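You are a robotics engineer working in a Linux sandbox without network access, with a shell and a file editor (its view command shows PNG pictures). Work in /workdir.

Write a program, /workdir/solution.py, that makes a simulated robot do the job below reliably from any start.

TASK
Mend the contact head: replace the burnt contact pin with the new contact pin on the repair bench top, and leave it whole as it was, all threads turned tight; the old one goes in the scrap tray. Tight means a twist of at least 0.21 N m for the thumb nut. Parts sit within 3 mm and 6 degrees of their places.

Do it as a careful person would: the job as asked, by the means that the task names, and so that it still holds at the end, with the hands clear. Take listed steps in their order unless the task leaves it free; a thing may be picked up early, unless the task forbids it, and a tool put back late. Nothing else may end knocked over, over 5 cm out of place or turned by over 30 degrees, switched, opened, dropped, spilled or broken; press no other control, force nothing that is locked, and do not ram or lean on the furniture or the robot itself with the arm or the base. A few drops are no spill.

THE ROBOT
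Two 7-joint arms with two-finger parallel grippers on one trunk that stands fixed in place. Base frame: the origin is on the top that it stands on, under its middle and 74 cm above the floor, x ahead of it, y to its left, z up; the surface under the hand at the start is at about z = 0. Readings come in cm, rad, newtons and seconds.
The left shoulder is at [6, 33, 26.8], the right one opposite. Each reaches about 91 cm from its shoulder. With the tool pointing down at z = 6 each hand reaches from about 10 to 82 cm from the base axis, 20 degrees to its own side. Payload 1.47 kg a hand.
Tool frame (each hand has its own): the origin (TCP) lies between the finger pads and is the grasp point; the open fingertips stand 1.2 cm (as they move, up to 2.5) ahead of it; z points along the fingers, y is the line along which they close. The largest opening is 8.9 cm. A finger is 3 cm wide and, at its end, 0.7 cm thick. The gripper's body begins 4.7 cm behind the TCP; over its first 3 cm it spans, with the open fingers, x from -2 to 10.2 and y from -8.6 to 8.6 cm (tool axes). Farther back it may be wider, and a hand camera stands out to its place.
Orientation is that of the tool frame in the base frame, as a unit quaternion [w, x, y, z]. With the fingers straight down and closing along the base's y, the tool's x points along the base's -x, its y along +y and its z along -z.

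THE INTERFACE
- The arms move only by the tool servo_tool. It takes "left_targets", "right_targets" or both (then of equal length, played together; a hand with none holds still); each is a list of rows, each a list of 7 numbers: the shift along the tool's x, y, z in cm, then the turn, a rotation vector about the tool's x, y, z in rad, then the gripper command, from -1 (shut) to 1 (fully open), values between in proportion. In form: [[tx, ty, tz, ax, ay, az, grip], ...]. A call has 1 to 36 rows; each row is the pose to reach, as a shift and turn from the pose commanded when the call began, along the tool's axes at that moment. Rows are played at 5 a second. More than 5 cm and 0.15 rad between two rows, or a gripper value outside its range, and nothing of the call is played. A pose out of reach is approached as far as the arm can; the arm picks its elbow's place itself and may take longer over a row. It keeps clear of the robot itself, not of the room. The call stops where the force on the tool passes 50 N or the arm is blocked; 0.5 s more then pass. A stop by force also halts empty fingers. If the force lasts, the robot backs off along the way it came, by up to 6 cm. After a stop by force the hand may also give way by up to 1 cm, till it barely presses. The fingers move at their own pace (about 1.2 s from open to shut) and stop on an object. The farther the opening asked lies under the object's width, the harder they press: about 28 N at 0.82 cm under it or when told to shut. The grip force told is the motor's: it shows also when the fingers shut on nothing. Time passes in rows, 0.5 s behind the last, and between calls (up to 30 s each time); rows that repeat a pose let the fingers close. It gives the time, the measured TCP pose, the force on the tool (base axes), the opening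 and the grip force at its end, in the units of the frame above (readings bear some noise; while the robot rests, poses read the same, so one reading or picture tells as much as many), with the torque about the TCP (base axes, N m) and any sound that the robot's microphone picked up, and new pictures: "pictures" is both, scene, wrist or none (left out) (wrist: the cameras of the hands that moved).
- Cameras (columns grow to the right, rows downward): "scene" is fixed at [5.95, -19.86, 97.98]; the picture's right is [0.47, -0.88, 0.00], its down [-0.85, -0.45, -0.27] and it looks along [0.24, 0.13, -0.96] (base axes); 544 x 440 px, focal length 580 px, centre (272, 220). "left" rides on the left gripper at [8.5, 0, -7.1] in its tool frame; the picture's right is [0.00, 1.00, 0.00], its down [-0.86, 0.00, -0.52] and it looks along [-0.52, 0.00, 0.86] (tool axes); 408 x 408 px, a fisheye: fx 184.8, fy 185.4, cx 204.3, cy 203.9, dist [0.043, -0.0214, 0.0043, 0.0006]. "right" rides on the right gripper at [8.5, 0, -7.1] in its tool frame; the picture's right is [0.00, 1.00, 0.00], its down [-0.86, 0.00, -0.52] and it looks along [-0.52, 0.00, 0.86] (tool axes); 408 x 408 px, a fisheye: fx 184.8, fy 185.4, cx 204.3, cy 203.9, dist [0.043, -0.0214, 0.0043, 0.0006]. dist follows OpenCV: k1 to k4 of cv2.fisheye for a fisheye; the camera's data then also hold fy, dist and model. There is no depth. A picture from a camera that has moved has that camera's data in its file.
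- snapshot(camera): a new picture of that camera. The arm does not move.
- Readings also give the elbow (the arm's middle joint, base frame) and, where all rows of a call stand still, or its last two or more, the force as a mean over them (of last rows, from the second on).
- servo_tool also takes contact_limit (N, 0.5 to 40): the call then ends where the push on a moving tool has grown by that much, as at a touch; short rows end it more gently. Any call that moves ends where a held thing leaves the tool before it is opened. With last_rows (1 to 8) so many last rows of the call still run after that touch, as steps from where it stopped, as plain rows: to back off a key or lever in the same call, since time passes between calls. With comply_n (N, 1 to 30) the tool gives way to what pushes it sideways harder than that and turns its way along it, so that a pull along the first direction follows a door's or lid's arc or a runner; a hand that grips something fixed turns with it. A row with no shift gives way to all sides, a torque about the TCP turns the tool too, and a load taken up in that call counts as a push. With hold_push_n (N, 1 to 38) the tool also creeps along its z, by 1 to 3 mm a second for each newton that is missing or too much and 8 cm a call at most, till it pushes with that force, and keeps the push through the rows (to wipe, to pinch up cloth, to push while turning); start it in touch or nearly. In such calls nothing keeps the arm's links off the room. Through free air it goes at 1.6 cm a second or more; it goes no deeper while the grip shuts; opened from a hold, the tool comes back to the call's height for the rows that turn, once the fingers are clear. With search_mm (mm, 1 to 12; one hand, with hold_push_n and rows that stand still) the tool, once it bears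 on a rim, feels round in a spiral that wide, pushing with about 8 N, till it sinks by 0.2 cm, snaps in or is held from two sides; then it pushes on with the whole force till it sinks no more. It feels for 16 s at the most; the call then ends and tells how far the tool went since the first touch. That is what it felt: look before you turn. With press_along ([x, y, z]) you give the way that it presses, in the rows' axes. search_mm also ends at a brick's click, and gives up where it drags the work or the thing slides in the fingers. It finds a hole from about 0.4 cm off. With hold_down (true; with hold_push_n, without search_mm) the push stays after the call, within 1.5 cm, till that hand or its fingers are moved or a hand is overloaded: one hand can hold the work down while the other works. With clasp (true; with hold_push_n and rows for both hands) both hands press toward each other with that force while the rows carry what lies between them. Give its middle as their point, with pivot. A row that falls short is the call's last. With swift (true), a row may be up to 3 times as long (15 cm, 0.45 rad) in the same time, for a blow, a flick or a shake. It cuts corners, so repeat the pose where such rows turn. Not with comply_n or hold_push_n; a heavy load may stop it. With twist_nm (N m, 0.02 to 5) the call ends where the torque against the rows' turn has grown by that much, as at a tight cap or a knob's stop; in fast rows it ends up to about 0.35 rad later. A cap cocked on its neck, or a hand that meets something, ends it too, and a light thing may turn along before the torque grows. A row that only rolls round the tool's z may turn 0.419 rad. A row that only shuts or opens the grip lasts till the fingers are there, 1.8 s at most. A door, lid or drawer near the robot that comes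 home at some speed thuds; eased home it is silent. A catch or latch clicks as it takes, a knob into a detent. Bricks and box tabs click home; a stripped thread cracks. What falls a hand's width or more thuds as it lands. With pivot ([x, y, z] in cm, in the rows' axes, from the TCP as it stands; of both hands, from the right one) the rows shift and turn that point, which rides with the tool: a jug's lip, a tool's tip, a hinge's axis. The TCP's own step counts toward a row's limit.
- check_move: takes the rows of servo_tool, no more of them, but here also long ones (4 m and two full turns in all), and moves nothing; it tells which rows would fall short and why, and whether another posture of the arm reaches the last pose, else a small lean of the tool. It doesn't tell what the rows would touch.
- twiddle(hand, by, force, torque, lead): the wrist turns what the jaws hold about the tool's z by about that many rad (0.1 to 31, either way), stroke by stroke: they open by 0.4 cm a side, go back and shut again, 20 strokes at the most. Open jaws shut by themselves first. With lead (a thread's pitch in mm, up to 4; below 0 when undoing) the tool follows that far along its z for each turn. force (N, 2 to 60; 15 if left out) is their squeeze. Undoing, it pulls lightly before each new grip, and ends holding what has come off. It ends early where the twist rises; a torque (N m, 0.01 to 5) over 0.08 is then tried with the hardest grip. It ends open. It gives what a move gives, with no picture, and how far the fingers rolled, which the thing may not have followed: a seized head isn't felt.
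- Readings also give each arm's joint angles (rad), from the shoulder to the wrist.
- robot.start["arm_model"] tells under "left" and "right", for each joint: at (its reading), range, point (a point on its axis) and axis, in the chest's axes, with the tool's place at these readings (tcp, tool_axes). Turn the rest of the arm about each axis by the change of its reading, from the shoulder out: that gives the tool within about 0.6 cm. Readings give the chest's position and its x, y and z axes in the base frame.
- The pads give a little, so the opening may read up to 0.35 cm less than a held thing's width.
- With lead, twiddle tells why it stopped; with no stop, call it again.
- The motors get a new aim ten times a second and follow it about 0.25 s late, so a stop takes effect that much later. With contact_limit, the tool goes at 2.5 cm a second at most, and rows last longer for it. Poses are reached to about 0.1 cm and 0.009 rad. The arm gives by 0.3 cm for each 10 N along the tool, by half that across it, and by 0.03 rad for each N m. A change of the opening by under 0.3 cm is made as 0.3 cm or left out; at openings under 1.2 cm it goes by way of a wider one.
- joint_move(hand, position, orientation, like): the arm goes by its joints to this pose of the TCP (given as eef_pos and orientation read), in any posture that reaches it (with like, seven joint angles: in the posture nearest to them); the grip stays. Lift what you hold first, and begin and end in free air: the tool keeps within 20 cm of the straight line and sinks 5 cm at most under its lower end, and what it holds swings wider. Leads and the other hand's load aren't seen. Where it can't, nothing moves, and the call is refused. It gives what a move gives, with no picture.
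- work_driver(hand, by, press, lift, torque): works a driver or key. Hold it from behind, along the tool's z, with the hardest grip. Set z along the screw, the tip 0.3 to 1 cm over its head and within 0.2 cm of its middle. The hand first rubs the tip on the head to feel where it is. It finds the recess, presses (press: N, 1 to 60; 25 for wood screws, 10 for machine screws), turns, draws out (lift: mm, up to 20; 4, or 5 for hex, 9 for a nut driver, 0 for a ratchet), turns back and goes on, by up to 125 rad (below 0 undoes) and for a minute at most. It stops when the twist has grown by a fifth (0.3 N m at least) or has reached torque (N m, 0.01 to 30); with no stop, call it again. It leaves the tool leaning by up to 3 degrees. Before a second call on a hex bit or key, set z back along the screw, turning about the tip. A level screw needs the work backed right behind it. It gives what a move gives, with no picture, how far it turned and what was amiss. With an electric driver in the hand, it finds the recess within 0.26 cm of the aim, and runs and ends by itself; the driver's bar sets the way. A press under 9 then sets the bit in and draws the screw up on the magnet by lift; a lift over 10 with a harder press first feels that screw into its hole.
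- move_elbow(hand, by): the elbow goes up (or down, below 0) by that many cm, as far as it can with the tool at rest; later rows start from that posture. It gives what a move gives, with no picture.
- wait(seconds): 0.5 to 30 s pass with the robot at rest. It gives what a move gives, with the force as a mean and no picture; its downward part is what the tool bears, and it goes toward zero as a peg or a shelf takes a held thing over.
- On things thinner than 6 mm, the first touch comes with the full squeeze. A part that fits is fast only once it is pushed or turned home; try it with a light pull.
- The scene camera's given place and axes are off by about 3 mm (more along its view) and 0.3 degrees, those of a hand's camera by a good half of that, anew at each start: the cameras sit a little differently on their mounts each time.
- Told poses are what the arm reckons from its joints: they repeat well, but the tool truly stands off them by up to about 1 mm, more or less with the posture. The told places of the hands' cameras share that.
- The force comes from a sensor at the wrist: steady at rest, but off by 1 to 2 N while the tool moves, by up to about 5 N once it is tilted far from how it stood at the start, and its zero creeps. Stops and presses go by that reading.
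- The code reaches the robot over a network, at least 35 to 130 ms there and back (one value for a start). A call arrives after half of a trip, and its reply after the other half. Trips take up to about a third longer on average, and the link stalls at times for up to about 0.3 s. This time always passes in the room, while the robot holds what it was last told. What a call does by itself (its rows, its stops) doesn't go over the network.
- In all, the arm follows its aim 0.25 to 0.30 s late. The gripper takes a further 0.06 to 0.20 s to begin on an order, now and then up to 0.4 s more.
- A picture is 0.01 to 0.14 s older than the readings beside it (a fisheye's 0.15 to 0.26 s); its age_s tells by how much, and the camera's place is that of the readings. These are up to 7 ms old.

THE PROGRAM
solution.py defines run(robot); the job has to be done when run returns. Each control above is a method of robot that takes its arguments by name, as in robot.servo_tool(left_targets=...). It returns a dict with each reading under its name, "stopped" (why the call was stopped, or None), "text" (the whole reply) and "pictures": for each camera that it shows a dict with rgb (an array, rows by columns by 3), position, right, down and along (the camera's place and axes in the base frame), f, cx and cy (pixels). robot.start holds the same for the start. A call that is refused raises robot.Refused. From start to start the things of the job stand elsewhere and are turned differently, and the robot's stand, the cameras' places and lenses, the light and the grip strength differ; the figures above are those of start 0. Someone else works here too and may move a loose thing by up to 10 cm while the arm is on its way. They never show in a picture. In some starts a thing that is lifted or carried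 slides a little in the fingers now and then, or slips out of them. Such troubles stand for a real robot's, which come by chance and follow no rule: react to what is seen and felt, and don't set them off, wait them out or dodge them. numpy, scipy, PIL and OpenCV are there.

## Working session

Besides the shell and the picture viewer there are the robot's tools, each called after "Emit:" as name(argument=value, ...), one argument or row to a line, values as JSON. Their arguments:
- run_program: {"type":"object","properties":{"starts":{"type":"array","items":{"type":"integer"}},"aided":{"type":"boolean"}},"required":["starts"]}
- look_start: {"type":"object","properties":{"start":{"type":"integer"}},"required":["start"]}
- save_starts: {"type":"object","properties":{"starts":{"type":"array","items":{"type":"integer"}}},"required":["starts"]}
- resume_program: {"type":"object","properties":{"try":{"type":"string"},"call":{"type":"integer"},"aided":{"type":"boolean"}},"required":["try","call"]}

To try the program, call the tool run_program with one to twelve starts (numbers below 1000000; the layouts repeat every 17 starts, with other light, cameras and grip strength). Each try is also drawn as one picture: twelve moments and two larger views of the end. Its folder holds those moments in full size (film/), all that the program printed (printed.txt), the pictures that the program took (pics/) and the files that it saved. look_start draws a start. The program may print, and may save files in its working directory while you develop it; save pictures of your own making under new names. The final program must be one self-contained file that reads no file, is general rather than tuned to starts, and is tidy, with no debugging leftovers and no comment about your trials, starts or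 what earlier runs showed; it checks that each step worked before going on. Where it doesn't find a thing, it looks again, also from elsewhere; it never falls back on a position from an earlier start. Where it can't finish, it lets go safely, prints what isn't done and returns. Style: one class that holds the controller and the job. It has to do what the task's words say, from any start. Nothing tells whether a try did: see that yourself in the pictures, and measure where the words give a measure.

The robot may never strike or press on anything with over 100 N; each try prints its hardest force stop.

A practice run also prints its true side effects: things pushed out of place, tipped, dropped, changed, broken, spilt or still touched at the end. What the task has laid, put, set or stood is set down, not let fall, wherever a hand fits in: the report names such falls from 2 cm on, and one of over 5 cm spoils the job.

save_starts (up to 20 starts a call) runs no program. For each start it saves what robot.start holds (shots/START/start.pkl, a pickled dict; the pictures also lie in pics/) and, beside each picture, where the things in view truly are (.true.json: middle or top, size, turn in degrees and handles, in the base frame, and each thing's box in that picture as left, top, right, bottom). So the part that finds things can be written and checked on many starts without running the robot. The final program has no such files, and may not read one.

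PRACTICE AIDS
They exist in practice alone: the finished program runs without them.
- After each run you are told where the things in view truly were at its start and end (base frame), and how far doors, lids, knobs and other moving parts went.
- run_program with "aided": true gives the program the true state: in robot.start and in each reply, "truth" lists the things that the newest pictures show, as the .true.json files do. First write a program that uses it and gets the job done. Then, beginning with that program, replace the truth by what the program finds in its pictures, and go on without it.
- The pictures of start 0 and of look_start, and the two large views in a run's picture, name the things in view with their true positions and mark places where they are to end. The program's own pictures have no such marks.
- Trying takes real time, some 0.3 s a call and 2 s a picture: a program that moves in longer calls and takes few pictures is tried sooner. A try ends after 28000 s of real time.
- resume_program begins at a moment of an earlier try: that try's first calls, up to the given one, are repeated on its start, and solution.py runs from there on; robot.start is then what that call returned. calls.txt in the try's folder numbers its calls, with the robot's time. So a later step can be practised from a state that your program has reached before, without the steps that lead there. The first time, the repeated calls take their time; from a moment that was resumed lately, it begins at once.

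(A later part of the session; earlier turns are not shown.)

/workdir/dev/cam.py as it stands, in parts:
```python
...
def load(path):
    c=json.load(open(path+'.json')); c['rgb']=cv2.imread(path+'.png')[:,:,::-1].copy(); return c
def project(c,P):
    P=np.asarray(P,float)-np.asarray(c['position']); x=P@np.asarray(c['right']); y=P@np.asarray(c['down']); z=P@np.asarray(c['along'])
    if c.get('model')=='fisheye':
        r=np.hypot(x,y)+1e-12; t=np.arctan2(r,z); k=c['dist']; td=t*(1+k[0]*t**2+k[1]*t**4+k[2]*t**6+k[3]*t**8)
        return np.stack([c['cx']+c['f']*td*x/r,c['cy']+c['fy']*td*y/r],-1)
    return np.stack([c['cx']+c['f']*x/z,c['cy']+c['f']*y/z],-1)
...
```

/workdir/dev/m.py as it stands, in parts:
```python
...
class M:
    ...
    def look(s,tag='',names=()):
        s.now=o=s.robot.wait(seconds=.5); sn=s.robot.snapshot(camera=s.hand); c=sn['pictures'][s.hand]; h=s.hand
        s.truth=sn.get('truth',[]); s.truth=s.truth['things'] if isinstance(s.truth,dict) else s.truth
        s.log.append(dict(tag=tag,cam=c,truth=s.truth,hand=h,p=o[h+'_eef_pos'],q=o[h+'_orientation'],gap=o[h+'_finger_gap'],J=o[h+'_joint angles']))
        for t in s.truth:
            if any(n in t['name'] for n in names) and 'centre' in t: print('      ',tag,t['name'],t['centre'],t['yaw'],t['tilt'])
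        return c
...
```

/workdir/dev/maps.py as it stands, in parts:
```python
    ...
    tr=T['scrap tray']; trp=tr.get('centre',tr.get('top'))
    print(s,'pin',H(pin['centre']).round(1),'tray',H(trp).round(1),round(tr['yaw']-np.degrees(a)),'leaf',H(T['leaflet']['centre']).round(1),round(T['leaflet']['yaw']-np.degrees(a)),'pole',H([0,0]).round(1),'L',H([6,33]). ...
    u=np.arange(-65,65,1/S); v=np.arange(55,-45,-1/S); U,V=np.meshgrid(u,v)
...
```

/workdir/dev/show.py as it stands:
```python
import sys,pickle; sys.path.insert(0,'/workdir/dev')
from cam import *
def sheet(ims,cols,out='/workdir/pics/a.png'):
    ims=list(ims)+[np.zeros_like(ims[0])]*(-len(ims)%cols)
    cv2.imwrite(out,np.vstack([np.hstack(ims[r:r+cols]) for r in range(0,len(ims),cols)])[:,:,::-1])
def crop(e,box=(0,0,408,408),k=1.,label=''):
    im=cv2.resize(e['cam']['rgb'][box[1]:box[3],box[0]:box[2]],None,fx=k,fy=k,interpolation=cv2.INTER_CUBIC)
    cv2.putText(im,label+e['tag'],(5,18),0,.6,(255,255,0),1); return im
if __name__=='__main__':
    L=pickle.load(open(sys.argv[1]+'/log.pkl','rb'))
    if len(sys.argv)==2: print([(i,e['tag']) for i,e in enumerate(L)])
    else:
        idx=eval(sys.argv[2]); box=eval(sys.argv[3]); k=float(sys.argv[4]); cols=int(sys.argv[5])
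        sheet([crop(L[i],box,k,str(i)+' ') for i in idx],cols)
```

View /workdir/pics/a.png

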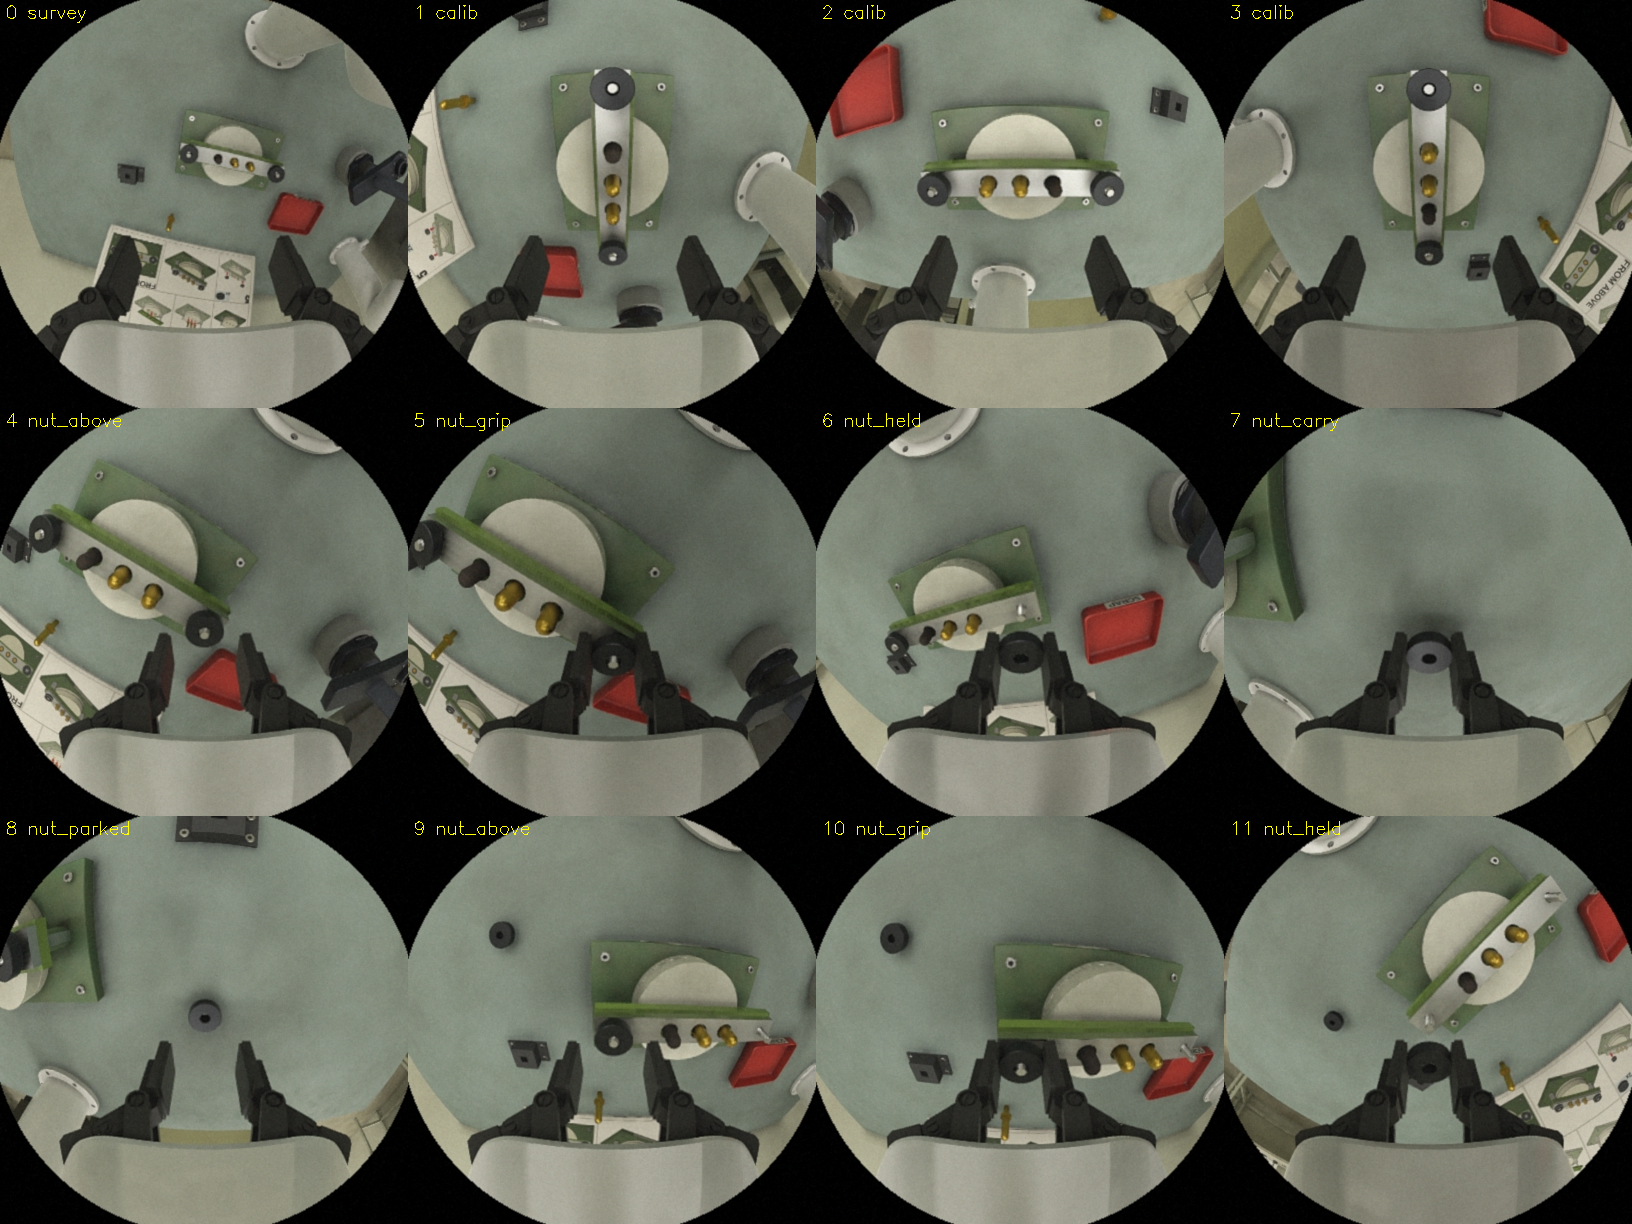

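View /workdir/start0/pics/000_scene.png

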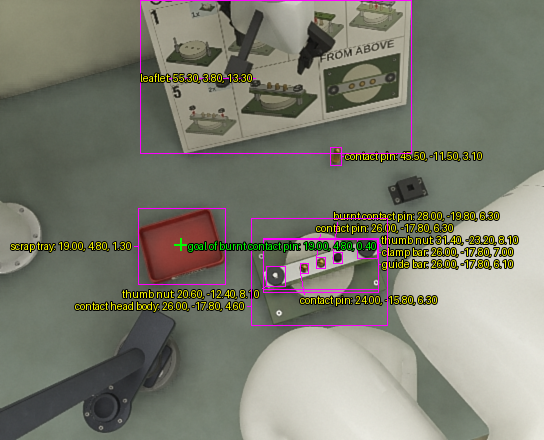

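```bash
cd /workdir; python3 dev/show.py runs/011_start0 "[14,15,16,20,21,22,23,24,25,27,28,29,30,31,32,33]" "(0,0,408,408)" 1 4; cp pics/a.png pics/b.png; python3 dev/show.py runs/011_start0 "[34,35,36,37,38,39,40,41,42,44,45,52,53,54,55,59]" "(0,0,408,408)" 1 4
```

```text
(no output)
```

View /workdir/pics/b.png

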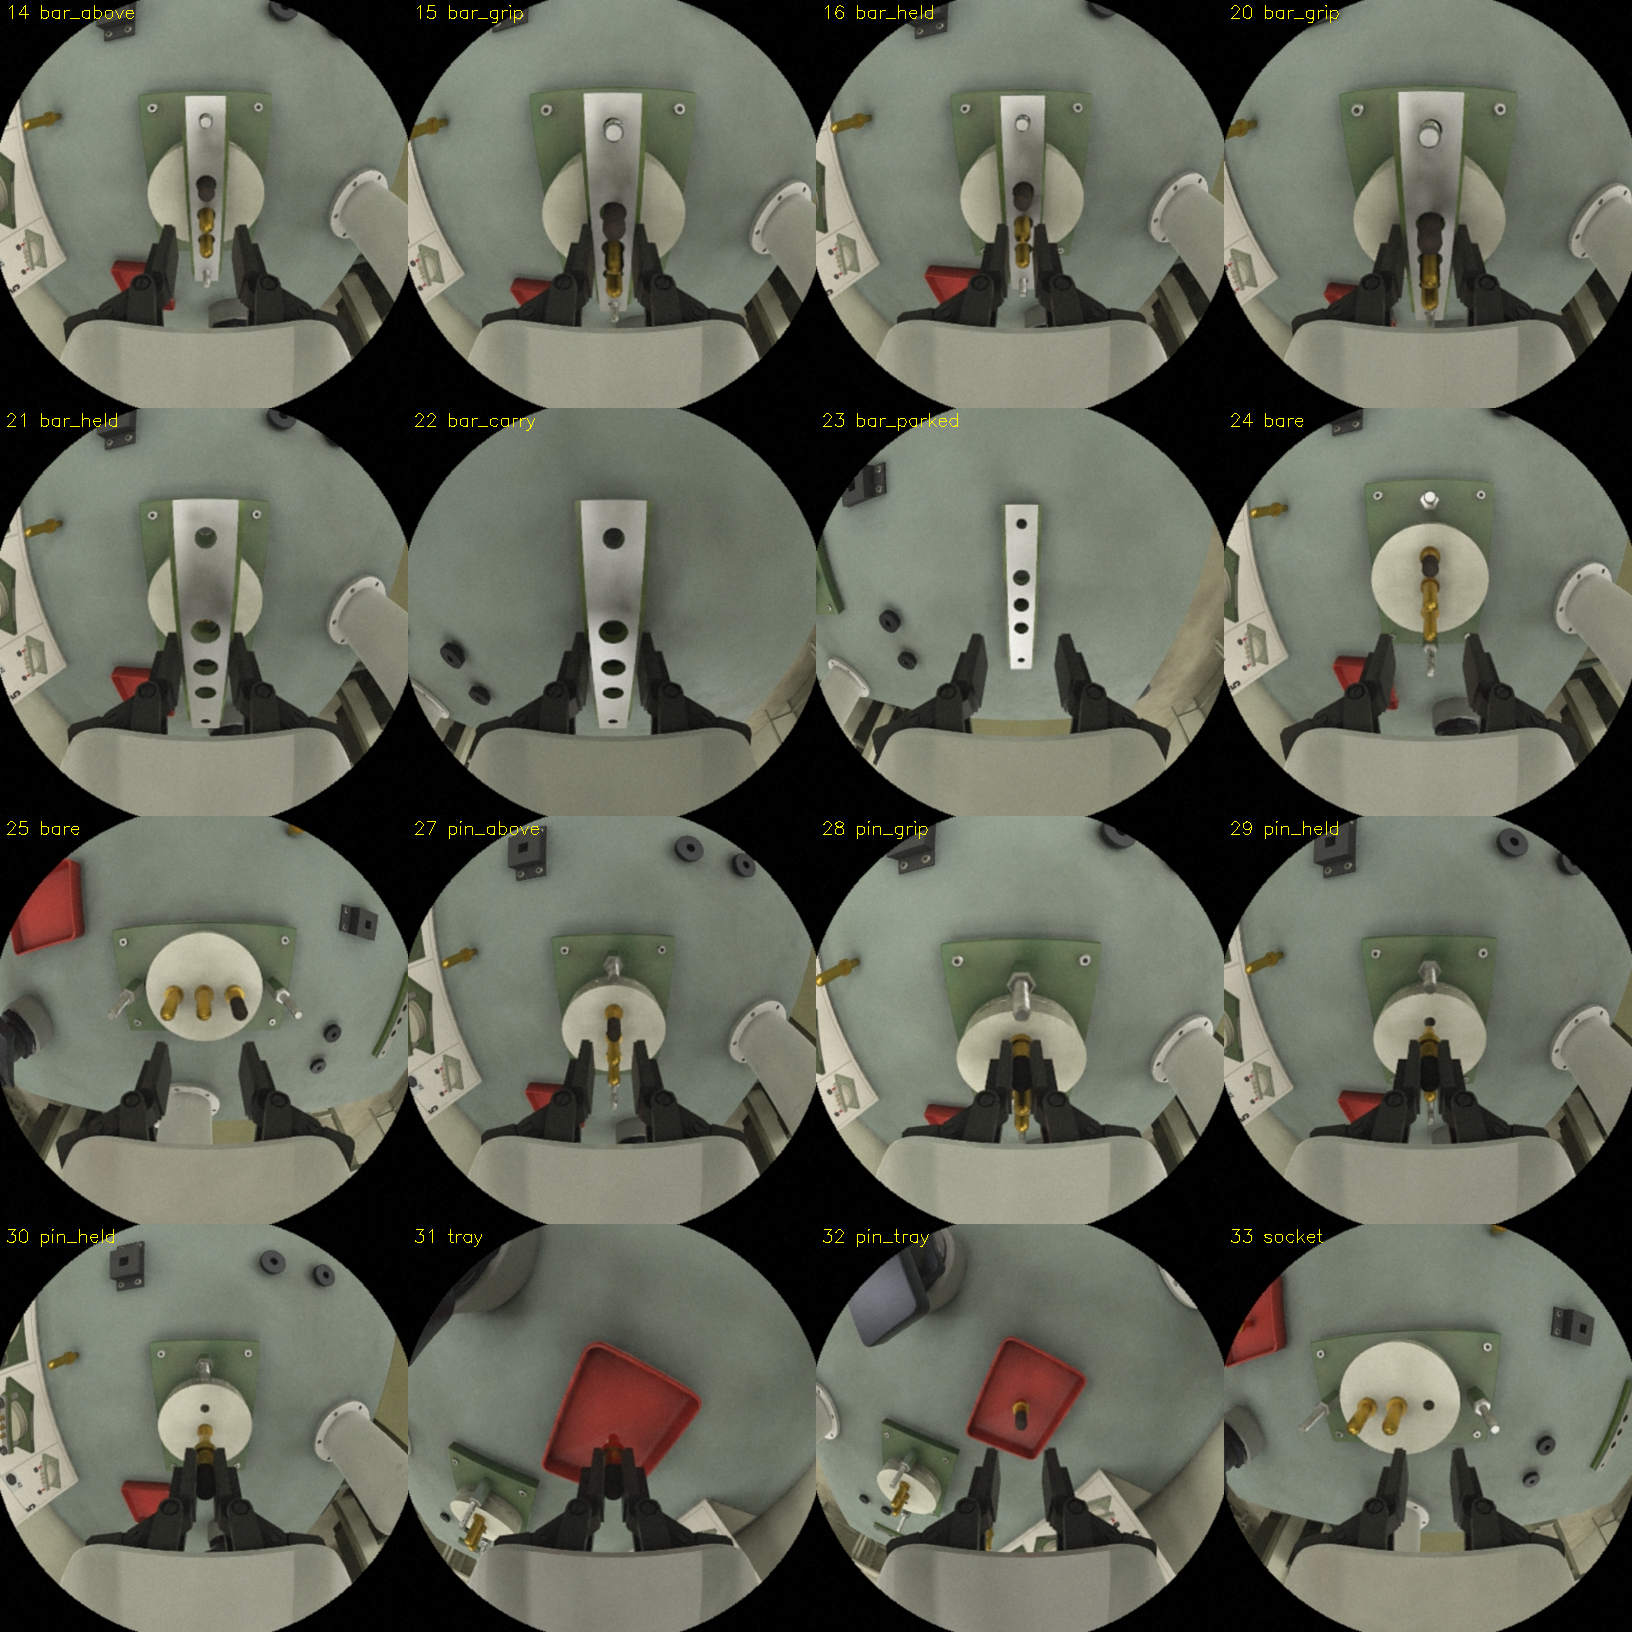

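View /workdir/pics/a.png

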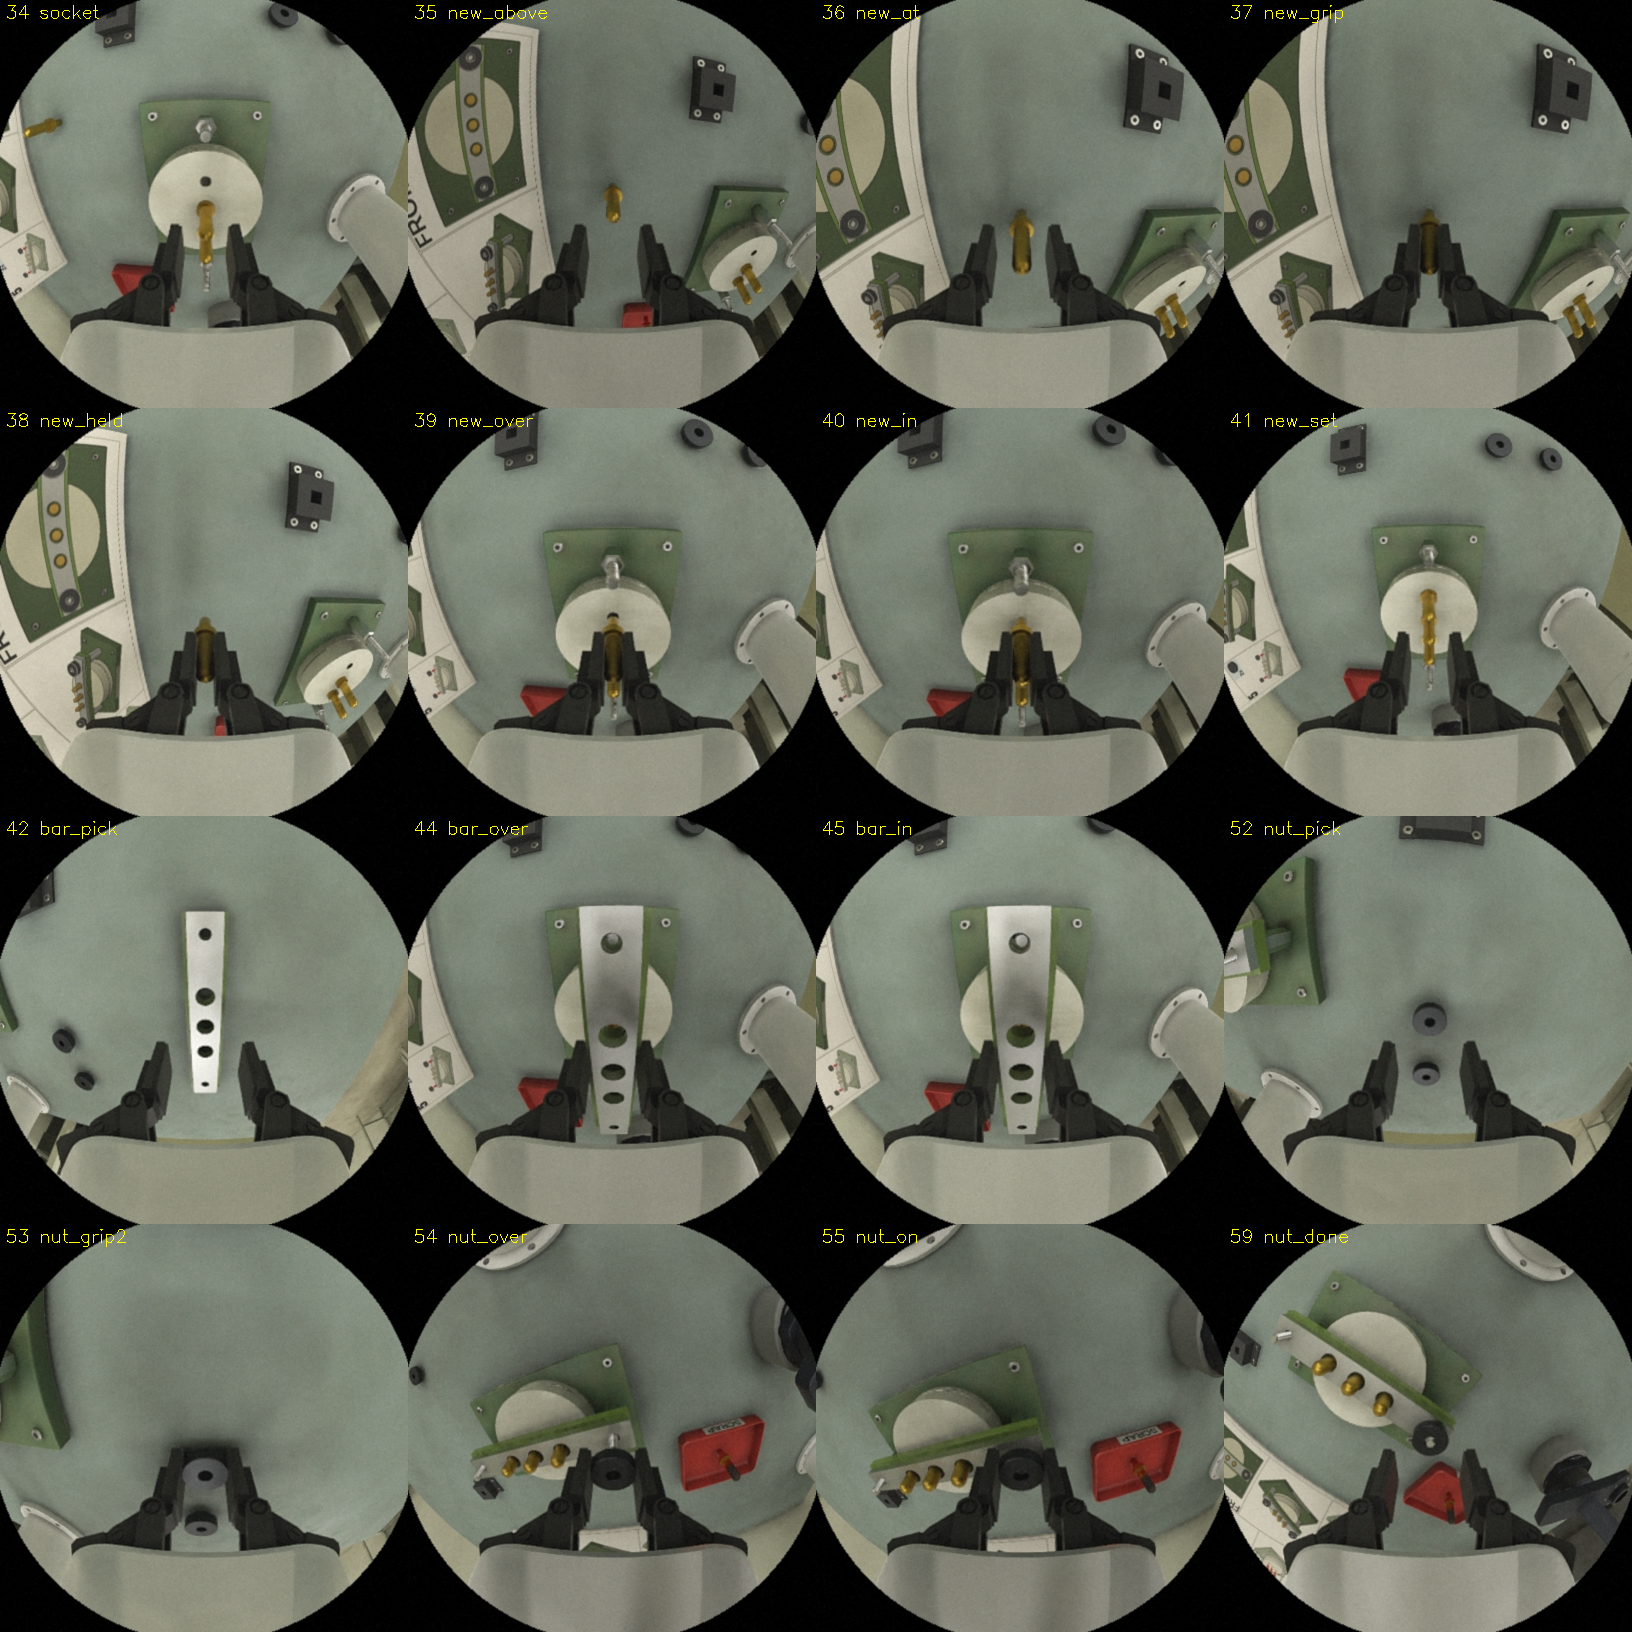

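```bash
cd /workdir; ls shots/0 shots/0/pics; cat > /tmp/s.py <<'E'
import sys,pickle; sys.path.insert(0,'dev')
from show import *
ims=[]
for i in range(17):
    s=pickle.load(open(f'shots/{i}/start.pkl','rb')); im=cv2.resize(s['pictures']['scene']['rgb'],(408,330),interpolation=cv2.INTER_AREA); cv2.putText(im,str(i),(5,20),0,.7,(255,255,0),2); ims.append(im)
    c=s['pictures']['scene']; print(i,c['position'],c['along'],c['f'],'L',s['left_eef_pos'],'R',s['right_eef_pos'], s['chest position'], s['pictures']['left']['f'],s['pictures']['right']['f'])
sheet(ims,5)
E
python3 /tmp/s.py; cat shots/0/pics/*scene.true.json | head -c 3000
```

```text
shots/0:
pics
start.pkl

shots/0/pics:
000_left.json
000_left.png
000_left.true.json
000_right.json
000_right.png
000_right.true.json
000_scene.json
000_scene.png
000_scene.true.json
0 [  5.95 -19.86  97.98] [ 0.2409  0.1275 -0.9621] 580.3 L [46.21, 1.25, 26.63] R [44.97, -44.1, 29.83] [0.0, -0.0, 26.79] 184.8 184.8
1 [ -0.74 -25.08  98.75] [ 0.2975  0.1781 -0.938 ] 604.4 L [45.5, -8.56, 29.17] R [37.43, -55.26, 33.58] [-0.0, -0.01, 26.8] 184.8 184.8
2 [ -3.57  -2.01 100.93] [ 0.2819  0.15   -0.9476] 376.3 L [37.38, 52.04, 35.5] R [46.21, 2.25, 30.63] [0.02, 0.01, 26.79] 184.8 184.8
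3 [-0.95  6.31 95.74] [ 0.2715  0.064  -0.9603] 446.3 L [38.4, 41.17, 34.4] R [45.51, 8.27, 25.71] [-0.0, -0.01, 26.79] 184.8 184.8
4 [ 51.9  113.76  82.42] [-0.1779 -0.8244 -0.5373] 604.4 L [38.1, 38.98, 33.93] R [46.22, 2.32, 33.45] [-0.0, 0.01, 26.8] 184.8 184.8
5 [  4.83 -19.98  98.37] [ 0.2408  0.103  -0.9651] 596.2 L [45.81, -6.73, 23.1] R [41.95, -45.35, 30.46] [-0.0, 0.0, 26.8] 184.8 184.8
6 [ -7.67  -0.77 133.19] [ 0.2433  0.0521 -0.9685] 604.4 L [45.69, 47.09, 32.75] R [50.37, 2.92, 26.37] [0.0, 0.01, 26.79] 184.8 184.8
7 [-36.22  -1.62  77.7 ] [ 0.6711 -0.1013 -0.7344] 604.4 L [46.21, 2.67, 29.2] R [40.95, -49.31, 28.93] [0.01, -0.01, 26.79] 184.8 184.8
8 [-1.01  6.62 98.68] [ 0.2441 -0.0485 -0.9685] 438.8 L [33.46, 31.98, 35.04] R [46.23, -1.34, 33.43] [-0.0, 0.01, 26.81] 184.8 184.8
9 [ 27.57 -47.25  94.15] [-0.008   0.3964 -0.918 ] 586.9 L [46.34, -1.32, 34.65] R [41.09, -41.4, 35.15] [-0.0, -0.0, 26.79] 184.8 184.8
10 [ 23.13 -32.88 100.16] [ 0.145   0.1936 -0.9703] 604.4 L [38.68, -5.94, 30.84] R [33.45, -43.29, 36.08] [0.01, 0.01, 26.8] 184.8 184.8
11 [-82.58  -3.09  77.19] [ 0.8597 -0.0968 -0.5015] 604.4 L [46.25, -0.85, 31.69] R [45.22, -45.43, 26.25] [-0.0, 0.0, 26.8] 184.8 184.8
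12 [  6.38 -27.8  100.91] [ 0.2103  0.1722 -0.9624] 604.4 L [38.41, -7.46, 33.81] R [42.72, -46.06, 34.23] [0.01, 0.0, 26.8] 184.8 184.8
13 [-3.3  11.54 94.63] [ 0.3103  0.0026 -0.9506] 500.0 L [34.4, 46.29, 34.41] R [46.22, 2.63, 30.17] [0.0, 0.0, 26.8] 184.8 184.8
14 [ -3.36 -13.54  95.61] [ 0.3644  0.0594 -0.9294] 530.6 L [46.15, -3.29, 32.73] R [43.72, -47.68, 28.06] [-0.03, 0.01, 26.8] 184.8 184.8
15 [-2.34  7.57 95.88] [ 0.2938 -0.2702 -0.9169] 515.1 L [46.25, -1.78, 35.7] R [38.64, -38.19, 28.38] [-0.0, -0.01, 26.81] 184.8 184.8
16 [  6.08  -3.   105.33] [ 0.1951 -0.0019 -0.9808] 499.0 L [46.21, -2.34, 31.72] R [37.79, -51.65, 33.95] [-0.0, -0.0, 26.8] 184.8 184.8
{"time_s": 0.0, "things": [{"name": "contact pin", "centre": [24.0, -15.8, 6.3], "size": [1.8, 1.8, 6.2], "yaw": -45.0, "tilt": 0, "foot_top_z": [3.2, 9.4], "box": [300, 263, 308, 273]}, {"name": "contact pin", "centre": [26.0, -17.8, 6.3], "size": [1.8, 1.8, 6.2], "yaw": -45.0, "tilt": 0, "foot_top_z": [3.2, 9.4], "box": [316, 257, 325, 268]}, {"name": "contact pin", "centre": [45.5, -11.5, 3.1], "size": [1.8, 1.8, 6.2], "yaw": -67.0, "tilt": 0, "foot_top_z": [0.0, 6.2], "box": [330, 147, 341, 165]}, {"name": "guide bar", "centre": [26.0, -17.8, 6.1], "size": [18.4, 3.4, 1.0], "yaw": -45.0, "tilt": 0, "foot_top_z": [5.6, 6.6], "box": [263, 238, 378, 292]}, {"name": "clamp bar", "centre": [26.0, -17.8, 7.0], "size": [18.4, 2.6, 0.8], "yaw": -45.0, "tilt": 0, "foot_top_z": [6.6, 7.4], "box": [263, 239, 378, 289]}, {"name": "thumb nut", "centre": [20.6, -12.4, 8.1], "size": [3.0, 3.0, 1.5], "yaw": -45.0, "tilt": 0, "foot_top_z": [7.4, 8.9], "box": [266, 266, 285, 286]}, {"name": "thumb nut", "centre": [31.4, -23.2, 8.1], "size": [3.0, 3.0, 1.5], "yaw": -45.0, "tilt": 0, "foot_top_z": [7.4, 8.9], "box": [357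, 238, 377, 258]}, {"name": "burnt contact pin", "centre": [28.0, -19.8, 6.3], "size": [1.8, 1.8, 6.2], "yaw": -45.0, "tilt": 0, "foot_top_z": [3.2, 9.4], "box": [333, 252, 342, 263]}, {"name": "scrap tray", "top": [19.0, 4.8, 0.4], "size": [12.0, 9.0], "yaw": -45.0}, {"name": "leaflet", "centre": [55.3, 3.8, 13.3], "size": [42.0, 19.3, 26.5], "yaw": -49.0, "tilt": 0, "foot_top_z": [0.0, 26.5], "box": [140, 0, 411, 153]}, {"name": "contact head body", "centre": [26.0, -17.8, 4.6], "size": [20.0, 13.0, 9.2], "yaw": -45.0, "tilt": 0, "foot_top_z": [0.0, 9.2], "box": [251, 218, 387, 325]}, {"name": "scrap tray", "centre": [19.0, 4.8, 1.3], "size": [13.0, 10.0, 2.5], "yaw": -45.0, "tilt": 0, "foot_top_z": [0.0, 2.5], "box": [138, 208, 225, 284]}]}
```

View /workdir/pics/a.png

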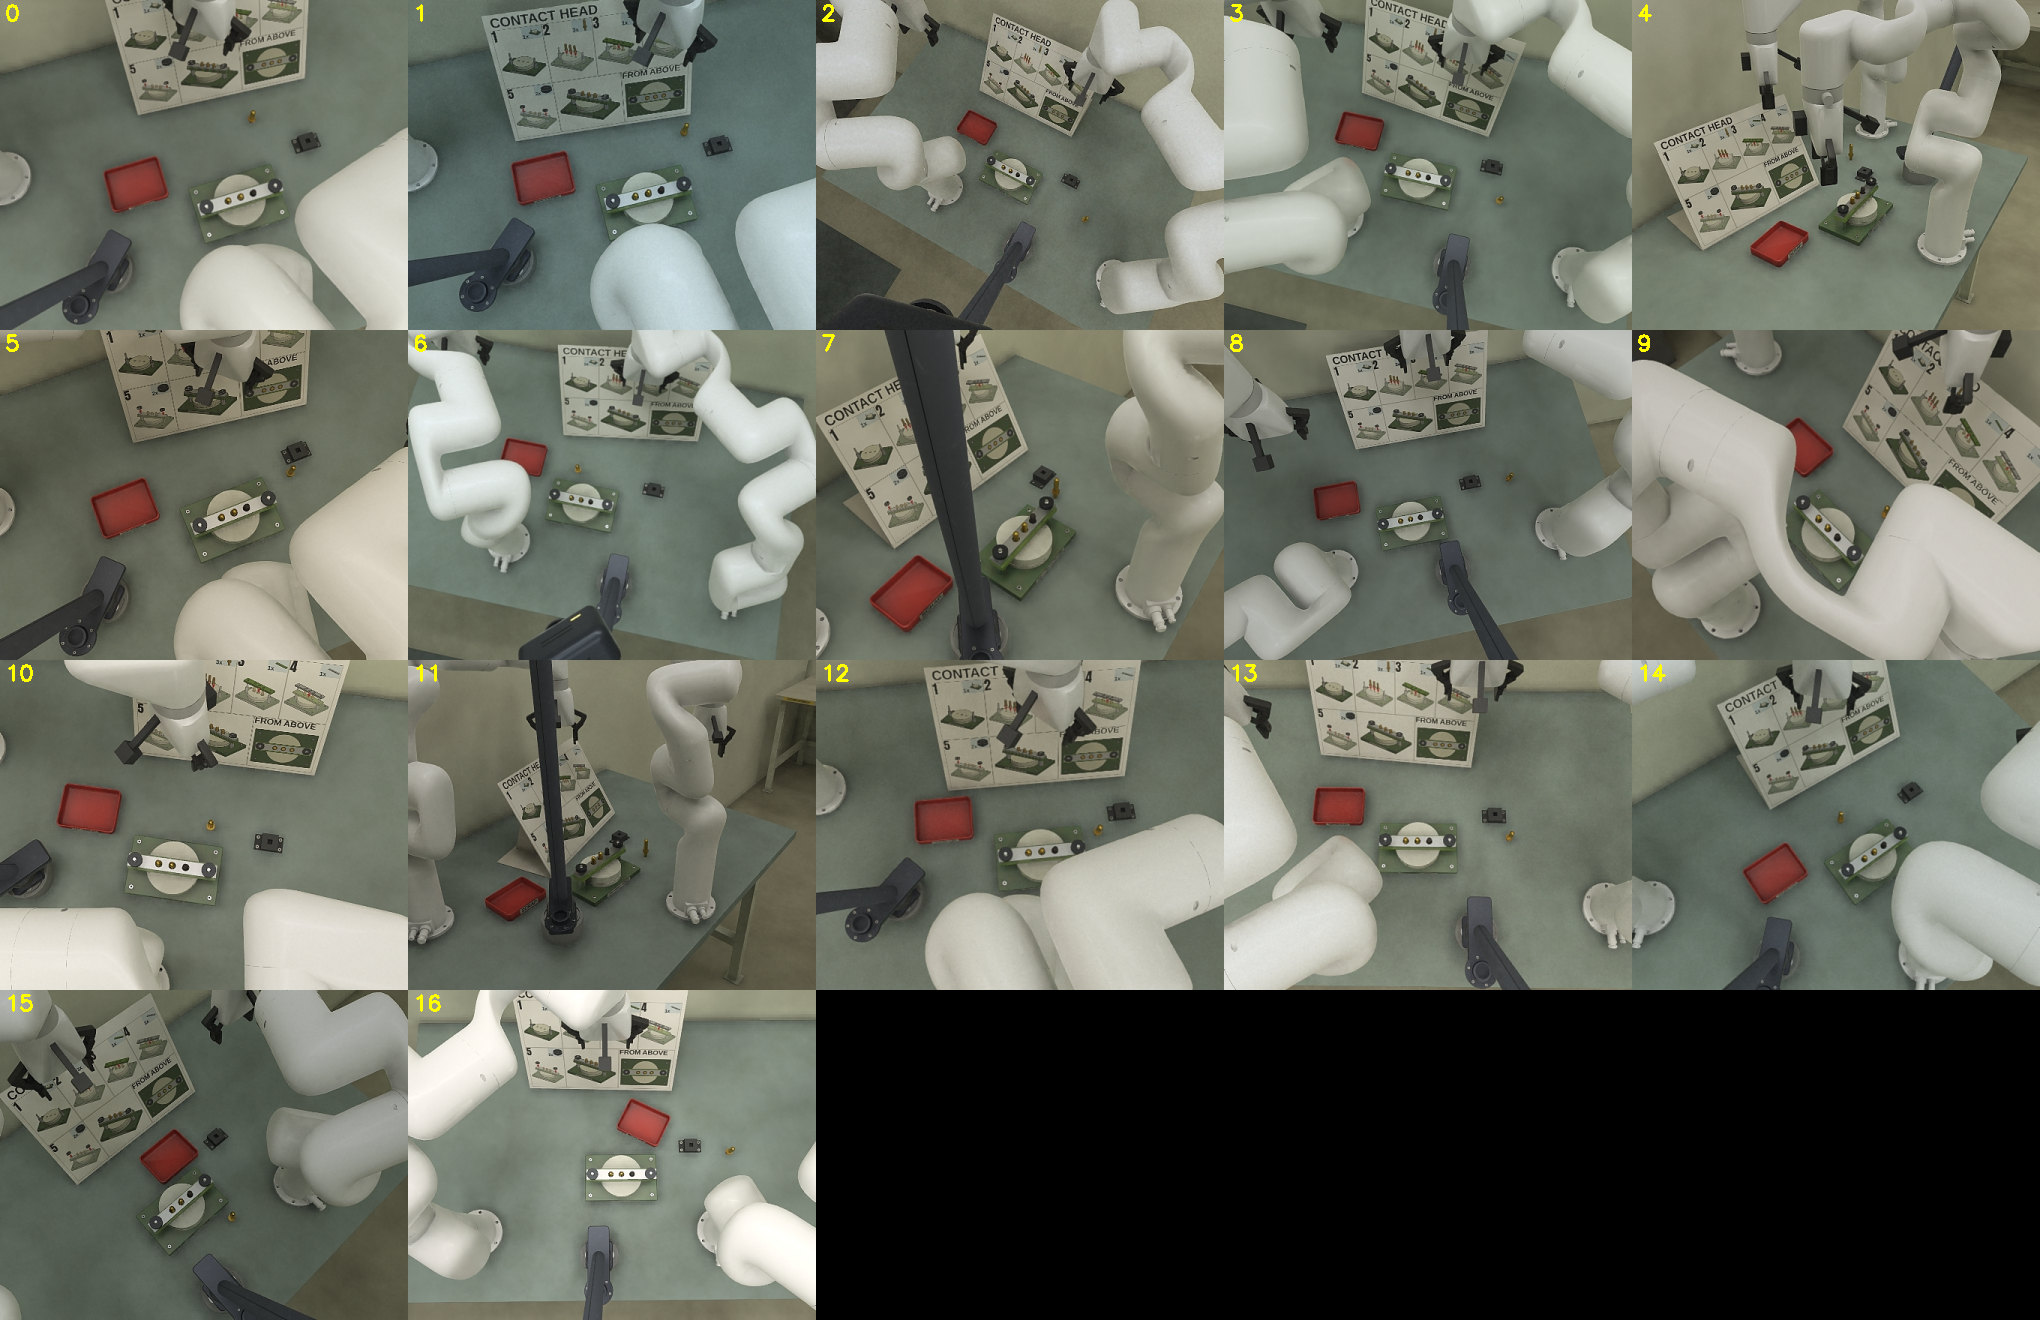

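```bash
cd /workdir; python3 dev/show.py runs/011_start0 "[1,24,33,39,44,54]" "(120,60,290,290)" 3.6 3
```

```text
(no output)
```

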